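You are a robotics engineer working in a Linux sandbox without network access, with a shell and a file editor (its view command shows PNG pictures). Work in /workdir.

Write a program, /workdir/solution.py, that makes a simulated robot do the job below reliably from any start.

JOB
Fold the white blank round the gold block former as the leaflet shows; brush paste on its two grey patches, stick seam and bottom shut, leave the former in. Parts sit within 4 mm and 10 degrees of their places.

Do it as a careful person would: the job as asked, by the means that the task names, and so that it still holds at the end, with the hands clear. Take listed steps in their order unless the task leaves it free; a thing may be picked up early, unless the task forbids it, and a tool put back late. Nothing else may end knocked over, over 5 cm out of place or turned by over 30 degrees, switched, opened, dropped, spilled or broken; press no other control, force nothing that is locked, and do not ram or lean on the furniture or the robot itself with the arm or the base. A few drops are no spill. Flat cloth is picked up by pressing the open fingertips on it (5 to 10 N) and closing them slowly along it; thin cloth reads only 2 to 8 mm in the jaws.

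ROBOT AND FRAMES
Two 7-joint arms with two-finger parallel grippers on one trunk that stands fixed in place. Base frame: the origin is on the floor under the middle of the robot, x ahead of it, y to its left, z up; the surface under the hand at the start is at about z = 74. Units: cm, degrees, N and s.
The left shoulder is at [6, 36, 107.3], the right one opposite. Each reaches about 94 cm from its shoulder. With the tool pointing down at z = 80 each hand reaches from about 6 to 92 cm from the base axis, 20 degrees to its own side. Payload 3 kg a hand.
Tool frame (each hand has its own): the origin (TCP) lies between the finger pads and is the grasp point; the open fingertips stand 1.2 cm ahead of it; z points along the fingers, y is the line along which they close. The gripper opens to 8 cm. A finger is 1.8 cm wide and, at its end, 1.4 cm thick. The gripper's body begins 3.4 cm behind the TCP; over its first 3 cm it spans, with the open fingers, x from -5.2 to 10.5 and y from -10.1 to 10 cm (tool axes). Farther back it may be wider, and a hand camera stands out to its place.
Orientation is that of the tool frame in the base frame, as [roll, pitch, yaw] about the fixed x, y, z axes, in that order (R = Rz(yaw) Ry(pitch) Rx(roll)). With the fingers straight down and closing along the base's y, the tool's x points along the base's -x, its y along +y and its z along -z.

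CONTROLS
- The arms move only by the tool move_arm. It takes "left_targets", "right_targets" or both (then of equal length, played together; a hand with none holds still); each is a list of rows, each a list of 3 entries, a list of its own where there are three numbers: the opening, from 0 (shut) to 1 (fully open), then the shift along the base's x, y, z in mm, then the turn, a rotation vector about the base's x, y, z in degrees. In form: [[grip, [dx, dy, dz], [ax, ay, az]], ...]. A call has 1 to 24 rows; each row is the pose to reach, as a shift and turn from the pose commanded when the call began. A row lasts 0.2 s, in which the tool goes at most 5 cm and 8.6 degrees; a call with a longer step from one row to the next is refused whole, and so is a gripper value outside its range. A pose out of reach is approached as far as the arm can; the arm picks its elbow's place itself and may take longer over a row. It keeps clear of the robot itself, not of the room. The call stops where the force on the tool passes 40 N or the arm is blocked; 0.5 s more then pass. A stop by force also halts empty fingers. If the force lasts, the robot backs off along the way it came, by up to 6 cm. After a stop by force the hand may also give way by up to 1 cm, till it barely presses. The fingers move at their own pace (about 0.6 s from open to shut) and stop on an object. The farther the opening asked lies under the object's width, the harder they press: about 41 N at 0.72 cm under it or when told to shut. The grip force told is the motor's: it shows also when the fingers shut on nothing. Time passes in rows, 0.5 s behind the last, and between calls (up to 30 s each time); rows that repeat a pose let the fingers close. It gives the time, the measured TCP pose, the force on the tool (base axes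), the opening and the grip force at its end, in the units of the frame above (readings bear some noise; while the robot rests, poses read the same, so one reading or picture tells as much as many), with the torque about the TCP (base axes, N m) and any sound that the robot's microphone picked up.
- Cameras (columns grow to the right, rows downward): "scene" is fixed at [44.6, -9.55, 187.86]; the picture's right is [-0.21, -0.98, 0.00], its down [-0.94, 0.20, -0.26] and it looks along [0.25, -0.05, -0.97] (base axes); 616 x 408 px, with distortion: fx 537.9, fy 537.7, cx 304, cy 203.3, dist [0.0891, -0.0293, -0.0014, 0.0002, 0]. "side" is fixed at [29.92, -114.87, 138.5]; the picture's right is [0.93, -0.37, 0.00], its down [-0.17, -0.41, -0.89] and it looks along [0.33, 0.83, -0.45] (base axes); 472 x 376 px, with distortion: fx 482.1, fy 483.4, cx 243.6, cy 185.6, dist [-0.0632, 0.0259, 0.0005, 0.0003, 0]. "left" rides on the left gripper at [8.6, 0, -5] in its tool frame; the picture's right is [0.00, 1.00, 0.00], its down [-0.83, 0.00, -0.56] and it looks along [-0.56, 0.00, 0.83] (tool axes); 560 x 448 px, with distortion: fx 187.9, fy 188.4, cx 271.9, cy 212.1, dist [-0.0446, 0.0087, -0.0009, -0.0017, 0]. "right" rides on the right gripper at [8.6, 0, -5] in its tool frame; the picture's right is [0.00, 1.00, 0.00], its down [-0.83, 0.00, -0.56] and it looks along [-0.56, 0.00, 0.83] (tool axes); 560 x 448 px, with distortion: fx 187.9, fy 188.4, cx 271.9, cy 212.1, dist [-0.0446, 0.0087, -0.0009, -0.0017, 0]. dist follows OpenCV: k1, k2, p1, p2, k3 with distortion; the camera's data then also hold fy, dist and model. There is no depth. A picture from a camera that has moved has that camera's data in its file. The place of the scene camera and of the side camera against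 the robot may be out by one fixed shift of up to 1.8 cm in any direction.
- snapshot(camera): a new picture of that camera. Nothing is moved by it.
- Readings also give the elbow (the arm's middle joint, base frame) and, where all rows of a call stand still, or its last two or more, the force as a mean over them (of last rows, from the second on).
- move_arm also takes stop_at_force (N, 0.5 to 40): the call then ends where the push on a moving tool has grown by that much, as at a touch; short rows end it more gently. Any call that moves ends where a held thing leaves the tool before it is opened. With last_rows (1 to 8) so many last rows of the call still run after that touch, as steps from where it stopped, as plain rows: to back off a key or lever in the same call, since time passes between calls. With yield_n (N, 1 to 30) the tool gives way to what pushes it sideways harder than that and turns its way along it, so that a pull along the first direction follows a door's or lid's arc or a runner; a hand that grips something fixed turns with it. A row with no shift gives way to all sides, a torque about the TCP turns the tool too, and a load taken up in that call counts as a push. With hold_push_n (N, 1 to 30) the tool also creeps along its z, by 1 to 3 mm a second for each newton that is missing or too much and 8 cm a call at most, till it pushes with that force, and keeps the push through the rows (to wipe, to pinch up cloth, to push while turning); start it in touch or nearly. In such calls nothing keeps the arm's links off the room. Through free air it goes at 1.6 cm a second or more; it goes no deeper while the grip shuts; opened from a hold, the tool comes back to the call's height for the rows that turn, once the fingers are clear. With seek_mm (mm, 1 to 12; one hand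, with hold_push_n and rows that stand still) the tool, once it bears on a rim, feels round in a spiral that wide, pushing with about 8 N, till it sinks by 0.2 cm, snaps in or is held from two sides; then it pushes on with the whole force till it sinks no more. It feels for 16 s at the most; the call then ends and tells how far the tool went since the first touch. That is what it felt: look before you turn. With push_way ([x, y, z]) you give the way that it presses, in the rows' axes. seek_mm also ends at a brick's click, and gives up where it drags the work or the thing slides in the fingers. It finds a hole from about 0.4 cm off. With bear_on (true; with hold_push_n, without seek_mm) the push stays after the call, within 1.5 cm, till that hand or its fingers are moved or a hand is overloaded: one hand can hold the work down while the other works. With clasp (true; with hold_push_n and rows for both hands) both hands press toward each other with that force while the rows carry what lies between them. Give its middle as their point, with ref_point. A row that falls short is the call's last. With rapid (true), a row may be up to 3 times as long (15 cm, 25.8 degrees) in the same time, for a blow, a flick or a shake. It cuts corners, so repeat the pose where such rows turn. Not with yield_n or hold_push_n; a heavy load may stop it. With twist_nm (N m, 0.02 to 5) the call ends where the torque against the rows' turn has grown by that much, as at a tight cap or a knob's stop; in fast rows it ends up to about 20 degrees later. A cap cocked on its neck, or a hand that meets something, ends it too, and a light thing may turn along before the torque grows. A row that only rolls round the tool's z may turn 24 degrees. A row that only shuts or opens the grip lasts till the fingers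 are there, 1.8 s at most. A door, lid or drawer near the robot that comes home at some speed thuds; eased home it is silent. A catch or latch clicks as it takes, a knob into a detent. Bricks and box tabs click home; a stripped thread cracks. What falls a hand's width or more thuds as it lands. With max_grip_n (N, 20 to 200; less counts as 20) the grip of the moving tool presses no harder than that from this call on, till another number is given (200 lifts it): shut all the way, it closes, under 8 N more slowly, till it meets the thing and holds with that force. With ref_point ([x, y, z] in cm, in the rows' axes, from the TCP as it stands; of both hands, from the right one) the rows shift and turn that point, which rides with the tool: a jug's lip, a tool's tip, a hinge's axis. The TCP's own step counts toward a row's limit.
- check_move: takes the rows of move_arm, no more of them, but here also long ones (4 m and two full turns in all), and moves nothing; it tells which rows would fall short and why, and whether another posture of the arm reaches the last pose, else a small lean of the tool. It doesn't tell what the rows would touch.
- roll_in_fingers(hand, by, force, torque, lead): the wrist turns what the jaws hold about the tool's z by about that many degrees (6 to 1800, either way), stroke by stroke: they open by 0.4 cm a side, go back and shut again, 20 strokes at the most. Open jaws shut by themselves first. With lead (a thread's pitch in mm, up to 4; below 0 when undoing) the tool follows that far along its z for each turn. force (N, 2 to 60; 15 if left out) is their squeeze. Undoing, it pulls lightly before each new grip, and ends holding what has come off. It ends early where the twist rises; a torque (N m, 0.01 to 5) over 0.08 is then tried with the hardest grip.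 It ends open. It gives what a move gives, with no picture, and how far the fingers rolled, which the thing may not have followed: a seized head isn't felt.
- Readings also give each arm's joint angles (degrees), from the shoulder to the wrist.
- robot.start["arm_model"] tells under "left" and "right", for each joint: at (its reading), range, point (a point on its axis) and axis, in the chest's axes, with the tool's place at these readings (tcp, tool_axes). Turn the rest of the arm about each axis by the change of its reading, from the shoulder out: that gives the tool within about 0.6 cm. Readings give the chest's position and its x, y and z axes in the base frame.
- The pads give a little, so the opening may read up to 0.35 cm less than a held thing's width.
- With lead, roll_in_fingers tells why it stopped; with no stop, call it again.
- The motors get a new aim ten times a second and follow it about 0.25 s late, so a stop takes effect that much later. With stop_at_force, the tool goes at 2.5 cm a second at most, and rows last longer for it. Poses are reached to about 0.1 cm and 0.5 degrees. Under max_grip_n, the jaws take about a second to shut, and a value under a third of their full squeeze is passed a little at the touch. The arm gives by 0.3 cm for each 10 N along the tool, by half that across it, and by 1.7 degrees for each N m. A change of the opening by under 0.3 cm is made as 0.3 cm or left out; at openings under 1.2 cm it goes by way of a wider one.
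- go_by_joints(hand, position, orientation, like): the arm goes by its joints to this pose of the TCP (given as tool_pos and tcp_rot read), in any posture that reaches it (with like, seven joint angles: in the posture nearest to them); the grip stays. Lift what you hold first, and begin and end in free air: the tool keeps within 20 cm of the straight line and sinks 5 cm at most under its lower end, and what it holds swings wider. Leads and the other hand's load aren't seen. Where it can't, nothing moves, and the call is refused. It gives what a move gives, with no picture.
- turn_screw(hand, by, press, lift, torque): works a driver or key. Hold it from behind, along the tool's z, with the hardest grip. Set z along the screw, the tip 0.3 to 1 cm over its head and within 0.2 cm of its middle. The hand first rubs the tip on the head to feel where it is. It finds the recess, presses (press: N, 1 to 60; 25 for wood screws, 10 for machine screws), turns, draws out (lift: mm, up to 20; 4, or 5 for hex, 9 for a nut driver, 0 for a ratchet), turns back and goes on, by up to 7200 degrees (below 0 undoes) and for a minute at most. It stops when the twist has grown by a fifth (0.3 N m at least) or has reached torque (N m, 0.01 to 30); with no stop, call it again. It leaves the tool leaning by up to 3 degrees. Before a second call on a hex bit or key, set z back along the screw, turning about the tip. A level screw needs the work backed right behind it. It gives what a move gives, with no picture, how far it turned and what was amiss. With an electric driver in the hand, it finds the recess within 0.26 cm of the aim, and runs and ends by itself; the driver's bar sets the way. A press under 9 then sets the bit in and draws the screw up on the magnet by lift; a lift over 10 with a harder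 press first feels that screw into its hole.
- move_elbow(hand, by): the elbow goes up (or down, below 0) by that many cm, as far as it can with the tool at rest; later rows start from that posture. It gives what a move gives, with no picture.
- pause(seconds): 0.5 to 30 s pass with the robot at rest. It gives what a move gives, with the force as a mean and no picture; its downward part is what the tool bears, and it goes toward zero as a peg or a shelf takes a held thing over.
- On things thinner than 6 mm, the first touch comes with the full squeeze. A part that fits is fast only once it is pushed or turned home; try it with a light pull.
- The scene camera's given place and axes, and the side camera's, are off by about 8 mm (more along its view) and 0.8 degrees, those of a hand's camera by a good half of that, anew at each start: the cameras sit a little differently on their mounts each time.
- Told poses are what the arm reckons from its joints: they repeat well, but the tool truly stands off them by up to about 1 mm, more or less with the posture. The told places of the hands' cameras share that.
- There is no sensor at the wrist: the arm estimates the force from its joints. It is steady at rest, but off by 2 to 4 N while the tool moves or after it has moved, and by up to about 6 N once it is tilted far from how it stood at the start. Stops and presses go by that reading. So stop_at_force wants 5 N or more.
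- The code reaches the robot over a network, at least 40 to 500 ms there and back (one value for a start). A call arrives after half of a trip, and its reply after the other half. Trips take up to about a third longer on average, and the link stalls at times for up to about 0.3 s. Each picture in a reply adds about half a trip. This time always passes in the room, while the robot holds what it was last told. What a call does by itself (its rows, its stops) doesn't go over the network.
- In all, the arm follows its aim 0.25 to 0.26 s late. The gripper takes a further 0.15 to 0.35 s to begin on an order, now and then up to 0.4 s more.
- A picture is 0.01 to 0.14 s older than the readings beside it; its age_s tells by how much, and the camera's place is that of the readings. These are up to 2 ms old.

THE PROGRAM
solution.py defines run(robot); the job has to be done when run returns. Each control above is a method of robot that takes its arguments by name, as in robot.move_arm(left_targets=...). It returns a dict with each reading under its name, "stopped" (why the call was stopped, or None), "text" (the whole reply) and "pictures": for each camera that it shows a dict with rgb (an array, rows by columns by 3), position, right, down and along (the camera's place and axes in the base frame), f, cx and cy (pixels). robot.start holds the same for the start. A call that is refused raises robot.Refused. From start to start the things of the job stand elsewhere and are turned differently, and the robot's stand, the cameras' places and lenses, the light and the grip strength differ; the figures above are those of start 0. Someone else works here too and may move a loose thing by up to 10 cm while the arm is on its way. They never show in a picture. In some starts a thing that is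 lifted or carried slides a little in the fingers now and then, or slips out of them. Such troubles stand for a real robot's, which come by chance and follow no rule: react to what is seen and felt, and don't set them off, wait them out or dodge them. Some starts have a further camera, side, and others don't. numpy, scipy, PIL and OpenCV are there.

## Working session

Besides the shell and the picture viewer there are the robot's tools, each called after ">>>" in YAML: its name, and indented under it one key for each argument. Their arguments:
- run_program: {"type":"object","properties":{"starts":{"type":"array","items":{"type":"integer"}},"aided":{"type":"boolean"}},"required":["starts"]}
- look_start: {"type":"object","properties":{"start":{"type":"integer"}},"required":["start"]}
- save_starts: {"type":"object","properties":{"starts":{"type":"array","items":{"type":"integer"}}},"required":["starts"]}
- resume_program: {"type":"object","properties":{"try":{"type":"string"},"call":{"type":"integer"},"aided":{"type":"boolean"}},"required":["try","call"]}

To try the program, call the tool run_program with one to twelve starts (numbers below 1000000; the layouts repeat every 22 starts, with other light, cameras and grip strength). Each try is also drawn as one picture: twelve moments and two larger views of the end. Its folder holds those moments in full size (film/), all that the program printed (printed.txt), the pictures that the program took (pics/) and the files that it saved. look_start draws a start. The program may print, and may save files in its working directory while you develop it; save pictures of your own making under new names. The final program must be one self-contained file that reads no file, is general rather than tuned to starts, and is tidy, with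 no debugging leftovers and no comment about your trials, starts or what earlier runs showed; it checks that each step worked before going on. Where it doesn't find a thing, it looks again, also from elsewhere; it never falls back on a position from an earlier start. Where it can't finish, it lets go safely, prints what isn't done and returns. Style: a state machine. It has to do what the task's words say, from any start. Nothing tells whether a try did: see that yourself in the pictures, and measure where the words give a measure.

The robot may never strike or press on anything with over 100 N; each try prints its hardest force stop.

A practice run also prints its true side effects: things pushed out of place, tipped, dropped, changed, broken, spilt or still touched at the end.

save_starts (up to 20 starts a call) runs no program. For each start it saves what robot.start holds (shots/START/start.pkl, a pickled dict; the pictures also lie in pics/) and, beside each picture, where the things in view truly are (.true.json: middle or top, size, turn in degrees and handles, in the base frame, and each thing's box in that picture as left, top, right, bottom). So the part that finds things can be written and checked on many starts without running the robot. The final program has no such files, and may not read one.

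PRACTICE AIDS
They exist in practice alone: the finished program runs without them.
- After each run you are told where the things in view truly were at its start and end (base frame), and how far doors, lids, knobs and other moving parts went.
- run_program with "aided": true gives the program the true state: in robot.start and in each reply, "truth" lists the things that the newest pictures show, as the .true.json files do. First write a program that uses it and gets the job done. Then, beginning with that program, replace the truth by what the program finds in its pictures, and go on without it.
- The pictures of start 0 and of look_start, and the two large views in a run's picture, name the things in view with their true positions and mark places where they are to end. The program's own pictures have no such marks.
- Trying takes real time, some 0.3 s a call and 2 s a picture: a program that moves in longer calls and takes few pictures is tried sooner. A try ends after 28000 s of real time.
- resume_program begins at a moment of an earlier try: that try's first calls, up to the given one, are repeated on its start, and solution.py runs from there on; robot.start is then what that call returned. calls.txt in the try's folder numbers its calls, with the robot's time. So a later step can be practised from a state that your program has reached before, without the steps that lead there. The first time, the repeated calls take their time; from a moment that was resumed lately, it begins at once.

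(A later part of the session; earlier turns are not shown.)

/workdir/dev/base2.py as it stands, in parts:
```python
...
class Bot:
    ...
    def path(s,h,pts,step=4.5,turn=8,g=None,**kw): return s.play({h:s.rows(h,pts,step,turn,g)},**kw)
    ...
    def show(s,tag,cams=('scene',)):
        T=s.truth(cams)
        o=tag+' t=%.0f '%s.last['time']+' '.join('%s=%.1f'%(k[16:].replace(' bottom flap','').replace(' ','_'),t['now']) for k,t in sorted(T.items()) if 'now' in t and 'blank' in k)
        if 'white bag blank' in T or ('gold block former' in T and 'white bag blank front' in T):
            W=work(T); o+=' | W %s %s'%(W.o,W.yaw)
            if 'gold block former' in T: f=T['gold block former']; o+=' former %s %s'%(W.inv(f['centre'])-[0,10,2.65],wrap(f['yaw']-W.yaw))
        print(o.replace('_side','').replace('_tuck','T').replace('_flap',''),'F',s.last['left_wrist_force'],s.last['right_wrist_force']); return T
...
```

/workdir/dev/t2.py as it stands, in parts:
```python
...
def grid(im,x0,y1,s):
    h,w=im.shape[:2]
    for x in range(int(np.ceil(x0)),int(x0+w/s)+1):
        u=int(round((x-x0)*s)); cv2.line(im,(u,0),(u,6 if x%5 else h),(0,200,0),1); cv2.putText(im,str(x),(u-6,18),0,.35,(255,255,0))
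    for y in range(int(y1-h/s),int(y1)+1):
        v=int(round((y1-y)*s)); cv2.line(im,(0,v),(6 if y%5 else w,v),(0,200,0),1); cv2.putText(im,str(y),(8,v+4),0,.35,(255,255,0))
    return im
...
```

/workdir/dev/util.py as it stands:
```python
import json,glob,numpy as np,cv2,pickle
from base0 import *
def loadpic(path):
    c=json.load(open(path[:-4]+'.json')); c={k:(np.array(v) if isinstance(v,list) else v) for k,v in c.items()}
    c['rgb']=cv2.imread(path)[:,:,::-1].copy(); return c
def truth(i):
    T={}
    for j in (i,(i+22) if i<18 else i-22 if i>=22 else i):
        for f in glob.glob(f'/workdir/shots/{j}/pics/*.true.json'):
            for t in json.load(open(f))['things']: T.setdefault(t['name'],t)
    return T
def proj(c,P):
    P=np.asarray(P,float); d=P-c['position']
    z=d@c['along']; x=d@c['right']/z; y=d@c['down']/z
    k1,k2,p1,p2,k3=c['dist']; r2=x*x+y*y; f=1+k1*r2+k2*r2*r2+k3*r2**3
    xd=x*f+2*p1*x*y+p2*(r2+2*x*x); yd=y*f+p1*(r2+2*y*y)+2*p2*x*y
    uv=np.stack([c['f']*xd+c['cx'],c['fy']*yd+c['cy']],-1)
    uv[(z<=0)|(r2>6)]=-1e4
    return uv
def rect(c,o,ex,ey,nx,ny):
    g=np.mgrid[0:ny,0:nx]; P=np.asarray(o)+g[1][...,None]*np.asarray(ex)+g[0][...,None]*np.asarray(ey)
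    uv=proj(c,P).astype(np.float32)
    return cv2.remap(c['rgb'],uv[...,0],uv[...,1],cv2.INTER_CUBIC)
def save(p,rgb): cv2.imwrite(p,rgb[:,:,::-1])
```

```bash
cd /workdir; cat > dev/t4.py <<'E'
from util import *
ims=[]
for i,n in ((1,-1),(2,-1),(3,-1),(9,-1),(12,-1),(13,-1),(9,-3),(13,-3),(5,-3),(5,-4),(1,-4),(12,-4)):
    T=pickle.load(open(f'runs/026_start{i}/T.pkl','rb')); p=np.array(T['paste pot']['centre']); p[2]=74
    c=loadpic(sorted(glob.glob(f'runs/026_start{i}/pics/*right.png'))[n])
    d=p-c['position']; d[2]=0; d/=np.linalg.norm(d); ex=np.array([d[1],-d[0],0]); s=.04
    im=rect(c,p-ex*5+[0,0,16],ex*s,[0,0,-s],250,500)
    for z in range(0,14,2): cv2.line(im,(0,int((16-z)/s)),(8,int((16-z)/s)),(255,255,0))
    ims.append(im)
save('pics/m1.png',np.vstack([np.hstack(ims[:6]),np.hstack(ims[6:])]))
E
python3 dev/t4.py
```

```text
(no output)
```

View /workdir/pics/m1.png

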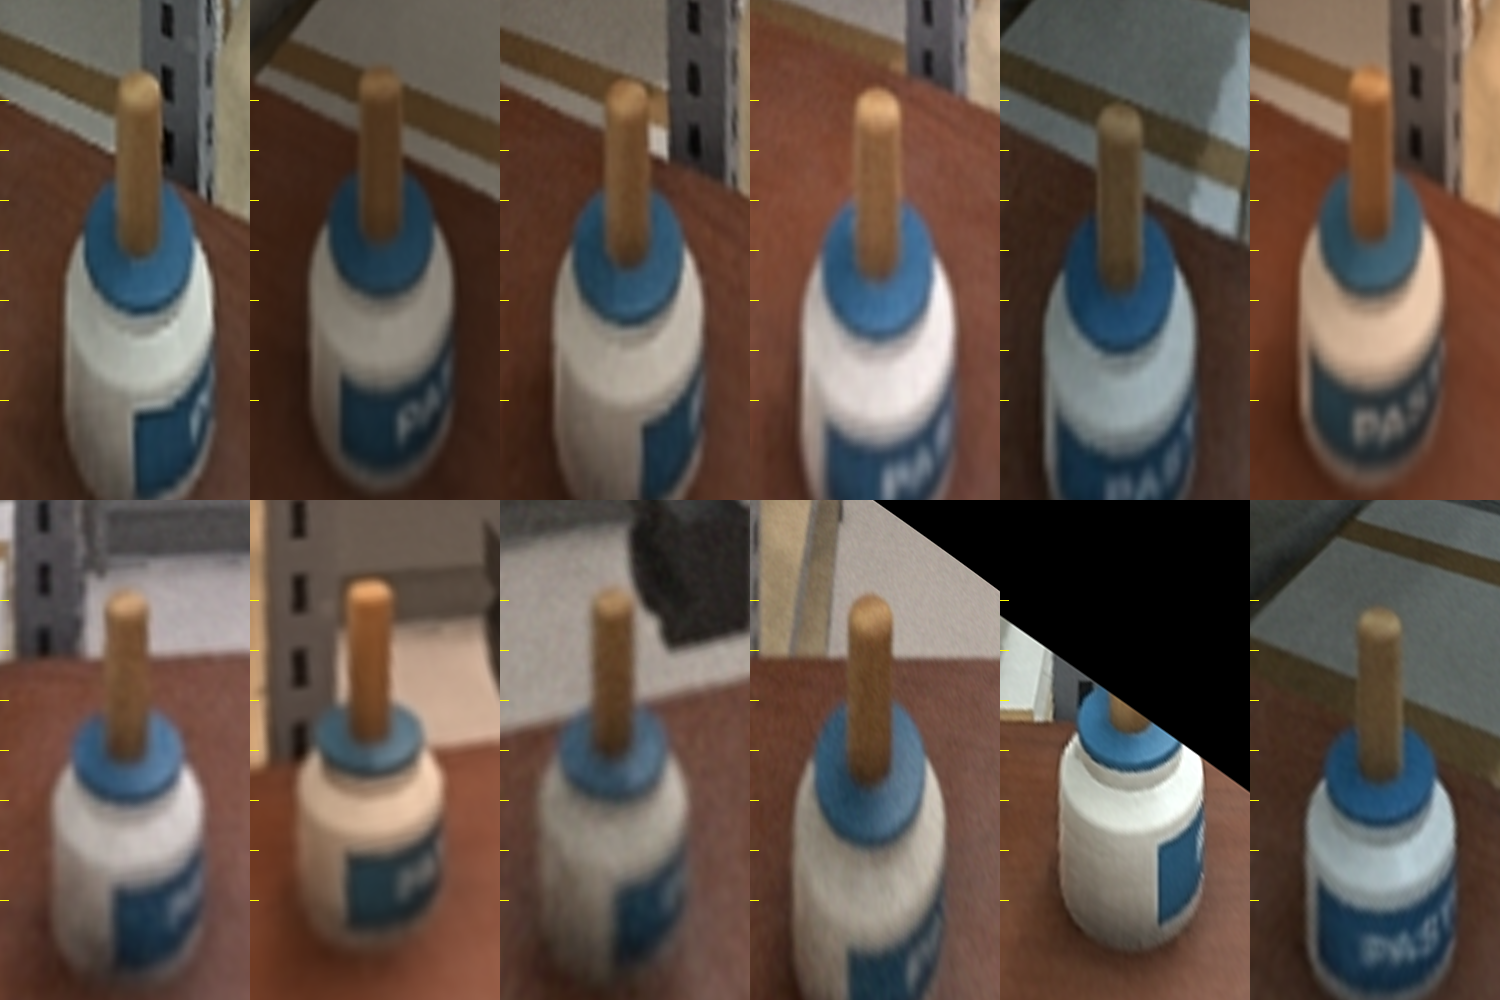

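```bash
mkdir -p /workdir/src; cd /workdir; cat > src/a_geometry.py <<'E'
import cv2
import numpy as np
from scipy import ndimage, sparse
from scipy.sparse.csgraph import dijkstra
from scipy.spatial.transform import Rotation

# ---------------------------------------------------------------- geometry

TABLE = 74.0
HANDS = ('left', 'right')


def sind(a):
    return np.sin(np.radians(a))


def cosd(a):
    return np.cos(np.radians(a))


def wrap(a):
    return (a + 180) % 360 - 180


def near(a, ref):
    """The angle equal to a, modulo a full turn, that lies nearest to ref."""
    return ref + wrap(a - ref)


def norm(v):
    return np.linalg.norm(v, axis=-1)


def rx(a):
    return np.array([[1, 0, 0], [0, cosd(a), -sind(a)], [0, sind(a), cosd(a)]])


def ry(a):
    return np.array([[cosd(a), 0, sind(a)], [0, 1, 0], [-sind(a), 0, cosd(a)]])


def rz(a):
    return np.array([[cosd(a), -sind(a), 0], [sind(a), cosd(a), 0], [0, 0, 1]])


def tool(az, tilt=0, roll=0):
    """Tool axes: camera toward azimuth az, fingers down but leaning to az by tilt, to az + 90 by roll."""
    return rz(az) @ ry(-tilt) @ rx(roll + 180)


class Frame:
    """A place on the table: origin and yaw."""

    def __init__(self, x, y, yaw):
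        self.xy, self.yaw = np.array([x, y], float), yaw

    def __call__(self, points):
        return np.asarray(points, float) @ rz(self.yaw).T + np.r_[self.xy, TABLE]

    def local(self, points):
        return (np.asarray(points, float) - np.r_[self.xy, TABLE]) @ rz(self.yaw)

    def moved(self, x, y, turn=0):
        return Frame(*self((x, y, 0))[:2], self.yaw + turn)

    def offset(self, other):
        """Where another frame lies in this one: x, y, turn."""
        return np.r_[self.local(other((0, 0, 0)))[:2], wrap(other.yaw - self.yaw)]

    def pose(self, point, az, tilt=0, at=(0, 0, 0)):
        """The hand pose [x, y, z, az, tilt, roll] that puts the tool's point `at` on a point of this frame."""
        return np.r_[self(point) - tool(self.yaw + az, tilt) @ at, self.yaw + az, tilt, 0]


BASE = Frame(0, 0, 0)
E
cat > src/b_models.py <<'E'


# ---------------------------------------------------------------- models of the things
#
# A model is a list of (kind, corners) with flat, convex faces. The blank's frame has its origin in
# the middle of the back panel's bottom crease, x toward the front panel and y toward the open end.
# The former's frame lies under its middle, y toward the red band.

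WOOD, PLAIN, PAPER, GOLD, BLUE, MARK = range(6)
HALF, LENGTH, HEIGHT = 5.0, 16.3, 5.66
HOME = 10.3
BRIDGE = 2.6
# Crease angles: right side, front, left side, seam flap, right tuck, left tuck, inner, outer flap.
OPEN = np.array([3.6, 8.1, 11, 22, 24, 24, 21.5, 25.5])


def rectangle(x0, x1, y0, y1, z=0.0):
    return np.array([[x0, y0, z], [x1, y0, z], [x1, y1, z], [x0, y1, z]], float)


def prism(kind, top, foot):
    low = top * [1, 1, 0] + [0, 0, foot]
    return [(kind, top)] + [(kind, np.array([top[i - 1], top[i], low[i], low[i - 1]])) for i in range(len(top))]


def disc(radius, z, n=16):
    a = np.arange(n) * 360 / n
    return np.c_[radius * cosd(a), radius * sind(a), np.full(n, z)]


def panel_axes(angles):
    """Origin and axes of the back, right side, front, left side and seam flap."""
    back = (np.array([0, 0, 0.04]), np.eye(3))
    chain = [back]
    for sign, width, a, b in ((1, 5.63, *angles[:2]), (-1, 5.49, *angles[2:4])):
        origin, axes = back[0] + [sign * HALF, 0, 0], ry(-sign * a)
        chain += [(origin, axes), (origin + axes @ [sign * width, 0, 0], ry(-sign * (a + b)))]
    return chain


def flap_axes(panel, x, y, angle):
    return panel[0] + panel[1] @ [x, y, 0], panel[1] @ rx(-angle)


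def on(part, points):
    return part[0] + np.asarray(points, float) @ part[1].T


def blank_model(angles=OPEN):
    back, right, front, left, seam = panel_axes(angles)
    faces = [(PAPER, on(back, rectangle(-HALF, HALF, 0, LENGTH))),
             (PAPER, on(right, rectangle(0, 5.63, 0.26, LENGTH))),
             (PAPER, on(front, rectangle(0, 9.9, 0.13, LENGTH))),
             (PAPER, on(left, rectangle(-5.49, 0, 0.26, LENGTH))),
             (PAPER, on(seam, [[0, 0.26, 0], [0, LENGTH, 0], [-2.8, LENGTH, 0], [-2.8, 1.3, 0]])),
             (MARK, on(front, rectangle(7.75, 9.25, 1.8, 15.3, 0.02)))]
    flaps = ((right, 2.81, 0.26, 2.75, 1.25, 3.35), (left, -2.75, 0.26, 2.7, 1.25, 3.35),
             (front, 4.95, 0.13, 4.9, 2.5, 4.0), (back, 0, 0, 4.9, 2.5, 4.2))
    for (panel, x, y, foot, tip, length), angle in zip(flaps, angles[4:]):
        flap = flap_axes(panel, x, y, angle)
        faces.append((PAPER, on(flap, [[-foot, 0, 0], [foot, 0, 0], [tip, -length, 0], [-tip, -length, 0]])))
    return faces + [(MARK, on(flap, rectangle(-1.95, 1.95, -3.65, -2.1, 0.02)))]


def former_model(_=None):
    marks = (rectangle(1.3, 4, -3.2, 3.2, 5.32), rectangle(-4, -1.3, -3.2, 3.2, 5.32))
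    return (prism(GOLD, rectangle(-4.9, 4.9, -10, 10, 5.3), 0) + [(MARK, m) for m in marks]
            + prism(MARK, rectangle(-4.92, 4.92, 7.2, 8.5, 5.32), 0))


def pot_model(_=None):
    return (prism(PLAIN, disc(2.9, 5, 8), 0) + prism(BLUE, disc(2.2, 6.6), 6.2)
            + prism(PLAIN, disc(0.9, 12.4, 8), 6.6))


class Thing:
    """A model with what is known of it: x, y, yaw and the angles of its creases."""

    def __init__(self, name, model, kind, height, angles=()):
        self.name, self.model, self.kind, self.height = name, model, kind, height
        self.state = np.r_[0.0, 0.0, 0.0, angles]
        self.angles = np.array(angles, float)
        self.found = False

    @property
    def frame(self):
        return Frame(*self.state[:3])

    def put(self, frame):
        self.state[:3] = *frame.xy, frame.yaw

    def faces(self):
        return [(kind, self.frame(corners)) for kind, corners in self.model(self.state[3:])]

    def corners(self, state):
        return Frame(*state[:3])(np.vstack([corners for _, corners in self.model(state[3:])]))
E
cat > src/c_vision.py <<'E'


# ---------------------------------------------------------------- vision

# The mix of red, green and blue that grows on stepping onto each kind from a lower one.
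TELL = np.array([[0, 0, 0], [0, 0, 0], [0, 0, 1], [0, 1, -1], [-1, 0, 1], [0, -1, 0]], float)
CELL = 0.5
GRID_X, GRID_Y = np.meshgrid(np.arange(20, 115, CELL), np.arange(-75, 55, CELL), indexing='ij')


def cell(xy):
    """Index into the table grid."""
    index = np.rint((np.asarray(xy)[..., :2] - [GRID_X[0, 0], GRID_Y[0, 0]]) / CELL).astype(int)
    return tuple(np.moveaxis(np.clip(index, 0, np.array(GRID_X.shape) - 1), -1, 0))


def cast(faces, origin, rays):
    """Kind of the first face that each ray meets, and how many ray lengths away it is."""
    kinds, depths = np.full(len(rays), WOOD), np.full(len(rays), np.inf)
    for kind, corners in faces:
        normal = np.cross(corners[1] - corners[0], corners[2] - corners[1])
        depth = (corners[0] - origin) @ normal / (rays @ normal + 1e-12)
        inward = np.cross(normal, np.roll(corners, -1, 0) - corners)
        inside = ((origin + depth[:, None] * rays) @ inward.T >= (corners * inward).sum(1)).all(1)
        hit = inside & (depth > 0) & (depth < depths)
        kinds[hit], depths[hit] = kind, depth[hit]
    return kinds, depths


class Eye:
    """What is known of a hand camera: its colour gains and how it sits off its told place."""

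    def __init__(self):
        self.gains = None
        self.mount = np.zeros(6)
        self.calibrated = False


class View:
    """One picture of a hand camera, sorted into kinds by colour."""

    def __init__(self, picture, eye):
        self.eye = eye
        self.position = np.array(picture['position'], float)
        self.axes = np.array([picture[k] for k in ('right', 'down', 'along')], float)
        self.focal = np.array([picture['f'], picture.get('fy', picture['f'])])
        self.centre = np.array([picture['cx'], picture['cy']])
        self.dist = picture.get('dist', [0] * 5)
        self.rgb = picture['rgb'].astype(np.float32)
        self.last_row = self.centre[1] + 0.24 * self.focal[1]
        if eye.gains is None:
            eye.gains = self.balance()
        self.rgb *= eye.gains.astype(np.float32)
        r, g, b = np.moveaxis(np.log(cv2.GaussianBlur(self.rgb, (0, 0), 0.8) + 2), -1, 0)
        u, v = r - g, g - b
        self.masks = {WOOD: (u > 0.14) & (u < 0.8) & (u - v > 0.02) & (g < np.log(150)),
                      PAPER: (abs(u) < 0.16) & (abs(v) < 0.2) & (g > np.log(105)),
                      GOLD: (v - u > 0.29) & (u < 0.33) & (u > -0.1),
                      BLUE: b - r > 0.35}

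    def balance(self):
        """Gains that give the table top its own colour."""
        pixels = self.rgb[:int(self.last_row):3, ::3].reshape(-1, 3) + 2
        u, v = np.log(pixels[:, 0] / pixels[:, 1]), np.log(pixels[:, 1] / pixels[:, 2])
        wood = (u > 0.2) & (u > v)
        if wood.mean() < 0.05:
            return np.ones(3)
        return np.exp([0.42 - np.median(u[wood]), 0, np.median(v[wood]) - 0.23])

    def local(self, points, mount=None):
        mount = self.eye.mount if mount is None else mount
        p = (points - self.position) @ self.axes.T - mount[:3]
        return p + np.cross(np.radians(mount[3:]), p)

    @property
    def origin(self):
        return self.position + self.eye.mount[:3] @ self.axes

    def project(self, points, mount=None):
        p = self.local(points, mount)
        x, y = np.moveaxis(p[..., :2] / np.maximum(p[..., 2:], 1e-3), -1, 0)
        k1, k2, p1, p2, k3 = self.dist
        r2 = x * x + y * y
        radial = 1 + r2 * (k1 + r2 * (k2 + r2 * k3))
        bent = np.stack([x * radial + 2 * p1 * x * y + p2 * (r2 + 2 * x * x),
                         y * radial + 2 * p2 * x * y + p1 * (r2 + 2 * y * y)], -1)
        return np.where(r2[..., None] < 6, bent * self.focal + self.centre, -1e3)

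    def shows(self, pixels):
        """Whether pixels lie in the picture and clear of the hand's own fingers."""
        return ((pixels > 3) & (pixels < [self.rgb.shape[1] - 4, self.last_row])).all(-1)

    def sample(self, image, pixels):
        flat = pixels.astype(np.float32).reshape(len(pixels), -1, 2)
        values = cv2.remap(image.astype(np.float32), flat, None, cv2.INTER_LINEAR, borderMode=cv2.BORDER_REPLICATE)
        return values.reshape(pixels.shape[:-1] + image.shape[2:])

    def share(self, kind, points):
        """How far each point looks like a kind, 0 to 1; NaN where it is out of view."""
        pixels = self.project(points)
        return np.where(self.shows(pixels), self.sample(self.masks[kind], pixels), np.nan)

    def plan(self, kind, height=0.0):
        """The same over the table grid, at a height above the table."""
        return self.share(kind, np.dstack([GRID_X, GRID_Y, np.full(GRID_X.shape, TABLE + height)]))

    def edges(self, thing, others, reach):
        """Look for a thing's edges within `reach` cm of where they are expected.

        Gives the edge points as mixes of the model's corners, their normals in the picture, the
        offsets along these at which edges were met, and which points had one.
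        """
        own = thing.faces()
        corners = np.vstack([c for _, c in own])
        mixes, ways, first = [], [], 0
        for _, face in own:
            for i in range(len(face)):
                a, b = first + i, first + (i + 1) % len(face)
                n = int(np.ceil(norm(corners[b] - corners[a]) / 0.8))
                t = (np.arange(n) + 0.5) / n
                mix = np.zeros((n, len(corners)))
                mix[:, a], mix[:, b] = 1 - t, t
                mixes.append(mix)
                ways.append(np.tile(corners[b] - corners[a], (n, 1)))
            first += len(face)
        mix, way = np.vstack(mixes), np.vstack(ways)
        points = mix @ corners
        rays = points - self.origin
        across = np.cross(rays, way)
        across *= (1.5 * norm(rays) / self.focal[0] / (norm(across) + 1e-9))[:, None]
        faces = own + [f for other in others for f in other.faces()]
        ahead, behind = (cast(faces, self.origin, rays + s * across)[0] for s in (1, -1))
        kind = np.maximum(ahead, behind)
        just = [cast(faces, self.origin, rays + s * 0.02 * across) for s in (1, -1)]
        pixels = self.project(points)
        keep = ((ahead != behind) & (kind > PLAIN) & (just[0][0] == ahead) & (just[1][0] == behind)
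                & (np.minimum(just[0][1], just[1][1]) > 0.997) & self.shows(pixels))
        if not keep.any():
            return mix[keep], np.zeros((0, 2)), np.zeros(0), np.zeros(0, bool)
        mix, points, pixels, kind = mix[keep], points[keep], pixels[keep], kind[keep]
        along = self.project(points + 0.001 * way[keep]) - pixels
        along /= norm(along)[:, None] + 1e-12
        normal = along[:, ::-1] * [1, -1]
        onto = self.project(points + across[keep] * np.sign(ahead - behind)[keep, None]) - pixels
        normal *= np.sign((normal * onto).sum(1))[:, None]
        span = max(2.5, reach * self.focal[0] / np.median(norm(rays)))
        t = np.arange(-np.ceil(span) - 1, np.ceil(span) + 1.1, 0.5)
        line = pixels[:, None] + t[:, None] * normal[:, None]
        colours = np.mean([self.sample(self.rgb, line + s * along[:, None]) for s in (-1, 0, 1)], 0)
        profile = ndimage.gaussian_filter1d((colours * TELL[kind][:, None]).sum(-1), 1.5, order=1) * 2
        best = 2 + np.argmax((profile * np.exp(-0.5 * (t / span) ** 2))[:, 2:-2], 1)
        a, b, c = (profile[np.arange(len(best)), best + i] for i in (-1, 0, 1))
        shift = t[best] + 0.5 * np.clip(0.5 * (a - c) / np.minimum(a - 2 * b + c, -1e-6), -1, 1)
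        return mix, normal, (pixels * normal).sum(1) + shift, b > 4


def fit(thing, views, others=(), reaches=(0.8, 0.4, 0.2), calibrate=False):
    """Lay a thing's model on its edges in the views; with calibrate, their camera's mount too.

    Gives, for each view, the share of the expected edge points that were met, and their number.
    """
    eye, n = views[0].eye, len(thing.state)
    expected = np.r_[thing.state[:3], thing.angles, np.zeros(6)]
    spread = np.r_[5, 5, 20, np.full(n - 3, 1.5), [0.25] * 3, [0.3] * 3]
    free = n + 6 * calibrate
    for reach in reaches:
        found = [view.edges(thing, others, reach) for view in views]
        met = np.concatenate([f[3] for f in found])

        def misses(p):
            corners, mount = thing.corners(p[:n]), p[n:] if calibrate else None
            return np.concatenate([(view.project(mix @ corners, mount) * normal).sum(1) - offset
                                   for view, (mix, normal, offset, _) in zip(views, found)])

        p = np.r_[thing.state, eye.mount]
        miss = misses(p)
        slope = np.array([misses(p + 0.01 * d) - miss for d in np.eye(n + 6)[:free]]).T / 0.01
        step = np.zeros(free)
        for scale in np.geomspace(0.6 + 5 * reach, 0.5 + reach, 6):
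            weight = met / (1 + ((miss + slope @ step) / scale) ** 2) / scale ** 2
            step = -np.linalg.solve(slope.T * weight @ slope + np.diag(spread[:free] ** -2.0),
                                    slope.T * weight @ miss + ((p - expected) / spread ** 2)[:free])
        p[:free] += step
        thing.state, eye.mount = p[:n], p[n:]
    good = np.split(met & (abs(miss + slope @ step) < 1.0), np.cumsum([len(f[3]) for f in found])[:-1])
    return np.array([g.sum() / max(len(g), 1) for g in good]), np.array([len(g) for g in good])


def candidates(thing, views, count=4):
    """The places on the table that look most like a thing: rows of x, y, yaw."""
    plans = np.array([view.plan(thing.kind, thing.height) for view in views])
    plan = (np.nansum(plans, 0) + 0.03) / (np.isfinite(plans).sum(0) + 0.1)
    faces = thing.model(thing.angles)
    r = int(max(norm(corners[:, :2]).max() for _, corners in faces) / CELL) + 5
    x, y = np.mgrid[-r:r + 1, -r:r + 1] * CELL
    above = np.array([0, 0, 1e4])
    top = cast(faces, above, np.c_[x.ravel(), y.ravel(), np.zeros(x.size)] - above)[0].reshape(x.shape) == thing.kind
    ring = ndimage.binary_dilation(top, iterations=3) & ~top
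    template = (top / top.sum() - ring / ring.sum()).astype(np.float32)
    yaws = [0] if thing.kind == BLUE else np.arange(0, 360, 6)
    scores = np.array([cv2.filter2D(plan.astype(np.float32), -1, cv2.warpAffine(
        template, cv2.getRotationMatrix2D((r, r), float(yaw), 1), x.shape)) for yaw in yaws])
    peaks = np.argwhere(scores == ndimage.maximum_filter(scores, (9, 9, 9), mode='wrap'))
    peaks = peaks[np.argsort(-scores[tuple(peaks.T)])[:count]]
    return [(GRID_X[i, j], GRID_Y[i, j], yaws[k]) for k, i, j in peaks]


def search(thing, views, others=()):
    """Find a thing anywhere in the views. Gives the share of its edges that were met."""
    best, best_state = 0, thing.state.copy()
    for place in candidates(thing, views):
        thing.state = np.r_[place, thing.angles]
        for view in views[::-1]:
            (share,), (number,) = fit(thing, [view], others, (2, 1.2, 0.6, 0.3))
            score = share * number / (number + 4)
            if score > best:
                best, best_state = score, thing.state.copy()
    thing.state = best_state
    return best
E
cat > dev/vis.py <<'E'
import json,glob,pickle,time,sys
for f in ('a_geometry','b_models','c_vision'): exec(open(f'/workdir/src/{f}.py').read())
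np.set_printoptions(precision=2,suppress=True,linewidth=200)
def pic(path):
    c=json.load(open(path[:-4]+'.json')); c['rgb']=cv2.imread(path)[:,:,::-1].copy(); return c
def things(): return Thing('blank',blank_model,PAPER,1.0,OPEN),Thing('former',former_model,GOLD,5.3),Thing('pot',pot_model,BLUE,6.5)
def true(T):
    b=T['white bag blank']; f=T['gold block former']
    return Frame(*b['centre'][:2],b['yaw']).moved(0,-8.13),Frame(*f['centre'][:2],f['yaw']),Frame(*T['paste pot']['centre'][:2],0)
def overlay(view,ths,sc=2,reach=.3):
    im=cv2.resize(np.clip(view.rgb,0,255).astype(np.uint8)[:,:,::-1],None,fx=sc,fy=sc,interpolation=cv2.INTER_CUBIC)
    for th in ths:
        mix,n,off,met=view.edges(th,[t for t in ths if t is not th],reach); px=view.project(mix@th.corners(th.state)); m=(px*n).sum(1)-off
        for p,k,e in zip(px,met,m): cv2.circle(im,tuple(np.rint(((p+.5)*sc-.5)*16).astype(int)),20,(0,200,0) if k and abs(e)<.5 else (255,0,0) if k and abs(e)<1 else (0,0,255),-1,cv2.LINE_AA,4)
    return im
E
cat > dev/t4.py <<'E'
from vis import *
for i in (0,1,2,3,4,5,7,8,9,10,12,13):
    R=f'runs/026_start{i}/'; TT=true(pickle.load(open(R+'T.pkl','rb'))); E={h:Eye() for h in HANDS}
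    V={h:[View(pic(f),E[h]) for f in sorted(glob.glob(R+f'pics/*{h}.png'))[1:]] for h in HANDS}
    B,F,P=things(); t=time.time(); o='%2d '%i
    for th,tt in zip((B,F,P),TT):
        s=search(th,[V['left'][0],V['right'][0]]); o+='%.2f %s '%(s,tt.offset(th.frame))
    print(o,'%.1fs'%(time.time()-t))
E
python3 dev/t4.py
```

```text
 0 0.90 [ 0.27 -0.51  0.31] 0.89 [ 0.93 -0.48  0.08] 0.93 [-1.02  0.54 -4.23]  1.6s
 1 0.98 [-0.11  0.22 -0.24] 0.96 [-0.03 -0.05 -0.16] 0.92 [-0.12 -0.72 -0.93]  1.5s
 2 0.98 [-0.03  0.57 -0.52] 0.92 [-0.41  0.61 -1.02] 0.93 [ 0.41 -0.35 -1.88]  1.5s
 3 0.98 [-0.17 -0.59  0.55] 0.84 [0.37 0.97 0.63] 0.93 [-0.06 -0.07  0.5 ]  1.6s
 4 0.98 [ 0.13  0.22 -0.09] 0.93 [  -0.17   -0.78 -179.96] 0.93 [ 0.39 -0.52 -5.43]  1.6s
 5 0.98 [ 0.18 -0.57  0.49] 0.90 [ 0.04 -0.68  0.08] 0.90 [0.19 0.58 2.2 ]  1.6s
 7 0.96 [-0.32 -0.53 -0.45] 0.83 [-1.53  0.5  -1.79] 0.92 [-1.46  0.79  0.89]  1.6s
 8 0.88 [ 0.38  0.32 -0.48] 0.92 [-0.49  0.59 -0.33] 0.93 [ 0.16 -0.45  0.01]  1.5s
 9 0.98 [-0.52  0.6   0.23] 0.90 [-0.76 -0.53 -0.14] 0.93 [-0.55 -0.01 -0.59]  1.5s
10 0.96 [-0.69 -0.79  1.16] 0.87 [ 0.85 -0.38  0.13] 0.93 [ 1.59 -1.01  0.37]  1.4s
12 0.85 [ 0.86 -0.6   0.79] 0.91 [ 0.01 -0.11 -0.18] 0.93 [ 0.4  -0.92 -2.17]  1.5s
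13 0.46 [-11.69 -24.38  -2.07] 0.93 [-0.73  0.2  -0.04] 0.89 [ 0.74  0.31 -1.47]  1.6s
```

```bash
cd /workdir; cat > dev/t5.py <<'E'
from vis import *
ims=[]
for i in (0,1,4,10,12,13):
    R=f'runs/026_start{i}/'; E={h:Eye() for h in HANDS}
    for n,h in (('002','left'),('003','right')):
        v=View(pic(R+f'pics/{n}_{h}.png'),E[h]); m=np.zeros(v.rgb.shape,np.uint8)
        for k,c in ((WOOD,(30,50,110)),(PAPER,(255,255,255)),(GOLD,(0,200,220)),(BLUE,(255,100,0))): m[v.masks[k]]=c
        ims.append(np.vstack([np.clip(v.rgb,0,255).astype(np.uint8)[:260,:,::-1],m[:260]])); print(i,h,E[h].gains)
cv2.imwrite('pics/m1.png',cv2.resize(np.vstack([np.hstack(ims[k:k+4]) for k in (0,4,8)]),None,fx=.8,fy=.8,interpolation=cv2.INTER_AREA))
E
python3 dev/t5.py
```

```text
0 left [0.99 1.   1.01]
0 right [1.01 1.   1.01]
1 left [0.96 1.   1.06]
1 right [1.05 1.   1.  ]
4 left [0.96 1.   1.08]
4 right [0.96 1.   1.09]
10 left [0.95 1.   1.03]
10 right [0.97 1.   1.03]
12 left [1.03 1.   0.98]
12 right [1.11 1.   0.94]
13 left [0.99 1.   1.04]
13 right [0.87 1.   1.14]
```

View /workdir/pics/m1.png

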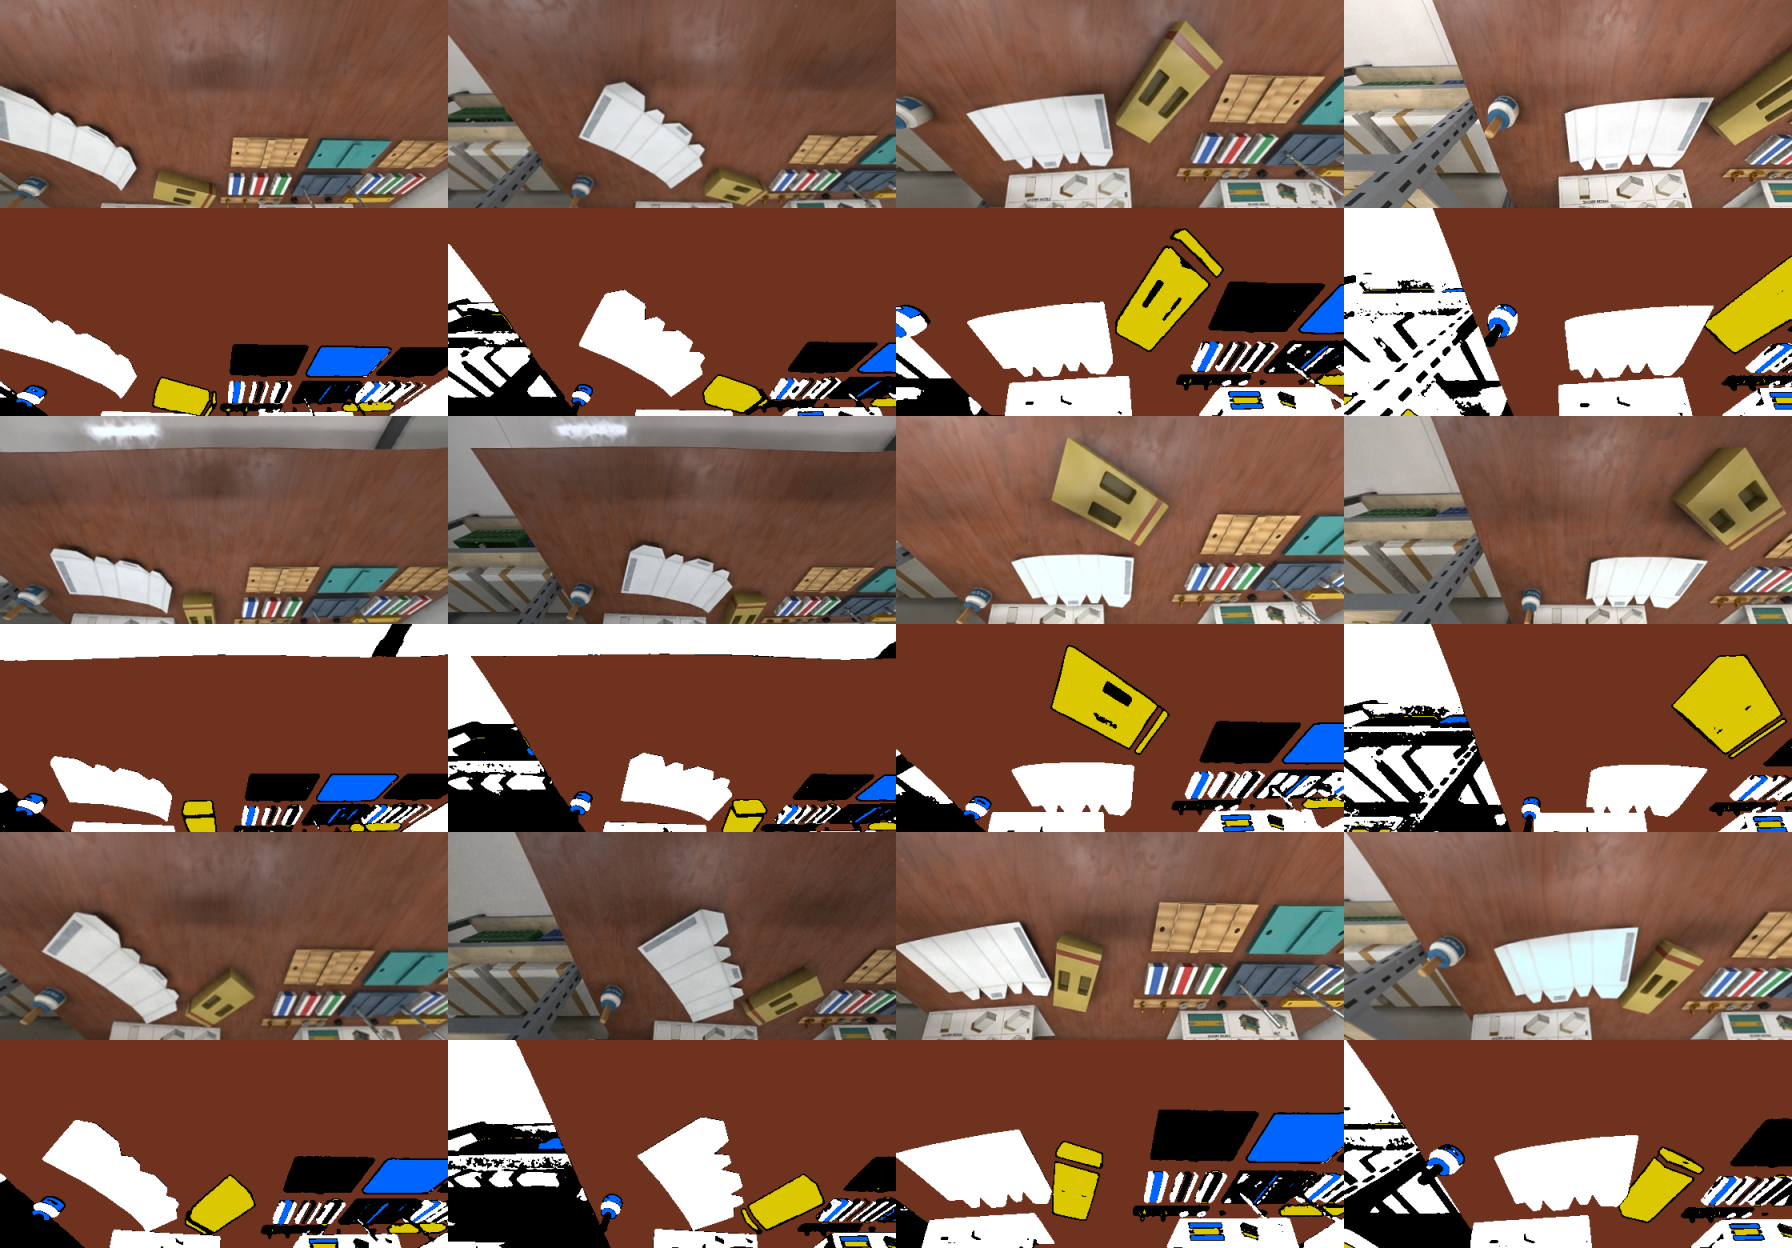

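```bash
cd /workdir; cat > dev/t5.py <<'E'
from vis import *
i=13
R=f'runs/026_start{i}/'; TT=true(pickle.load(open(R+'T.pkl','rb'))); E={h:Eye() for h in HANDS}
V={h:[View(pic(f),E[h]) for f in sorted(glob.glob(R+f'pics/*{h}.png'))[1:]] for h in HANDS}
B,F,P=things(); print(TT[0].xy,TT[0].yaw,np.array(candidates(B,[V['left'][0],V['right'][0]],8)))
ims=[]
for i in (1,9,13):
    R=f'runs/026_start{i}/'; TT=true(pickle.load(open(R+'T.pkl','rb'))); E={h:Eye() for h in HANDS}
    V={h:[View(pic(f),E[h]) for f in sorted(glob.glob(R+f'pics/*{h}.png'))[1:]] for h in HANDS}
    B,F,P=things(); B.put(TT[0]); F.put(TT[1])
    print(fit(B,V['right'][:4],[F],(1.5,.8,.4,.2,.2),True),E['right'].mount,B.state,TT[0].offset(B.frame))
    fit(F,V['right'][1:2],[B])
    ims.append(overlay(V['right'][1],[B,F],3)[:750])
cv2.imwrite('pics/m1.png',np.vstack(ims[:2]))
E
python3 dev/t5.py
```

```text
[ 67.65 -23.27] 98.0 [[ 92.5 -29.   96. ]
 [ 66.5 -20.5  96. ]
 [ 52.5 -23.5 276. ]
 [ 78.5 -24.5 276. ]
 [ 79.5 -41.  270. ]
 [ 56.5  -6.5 222. ]
 [ 94.  -45.   96. ]
 [ 93.  -36.5  96. ]]
(array([1.  , 0.93, 0.84, 0.95]), array([208, 209, 191, 188])) [ 0.55 -0.17  0.46  0.17  0.09  0.11] [68.12 -6.29 96.9   3.16  8.97 10.49 21.3  23.43 23.83 21.6  24.78] [-0.08 -0.04 -0.1 ]
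(array([1.  , 1.  , 0.84, 0.98]), array([209, 204, 192, 207])) [ 0.03  0.13  0.34  0.42  0.12 -0.33] [ 62.39 -21.11  55.88   2.91   9.54  10.32  21.8   22.69  23.54  20.7   24.66] [-0.14  0.09 -0.12]
(array([1.  , 0.96, 0.83, 0.98]), array([207, 208, 209, 208])) [-0.14 -0.49 -0.62 -0.05  0.06 -0.16] [ 67.55 -23.25  98.16   3.38   8.83  10.82  22.28  23.66  23.48  21.43  24.61] [0.04 0.09 0.16]
```

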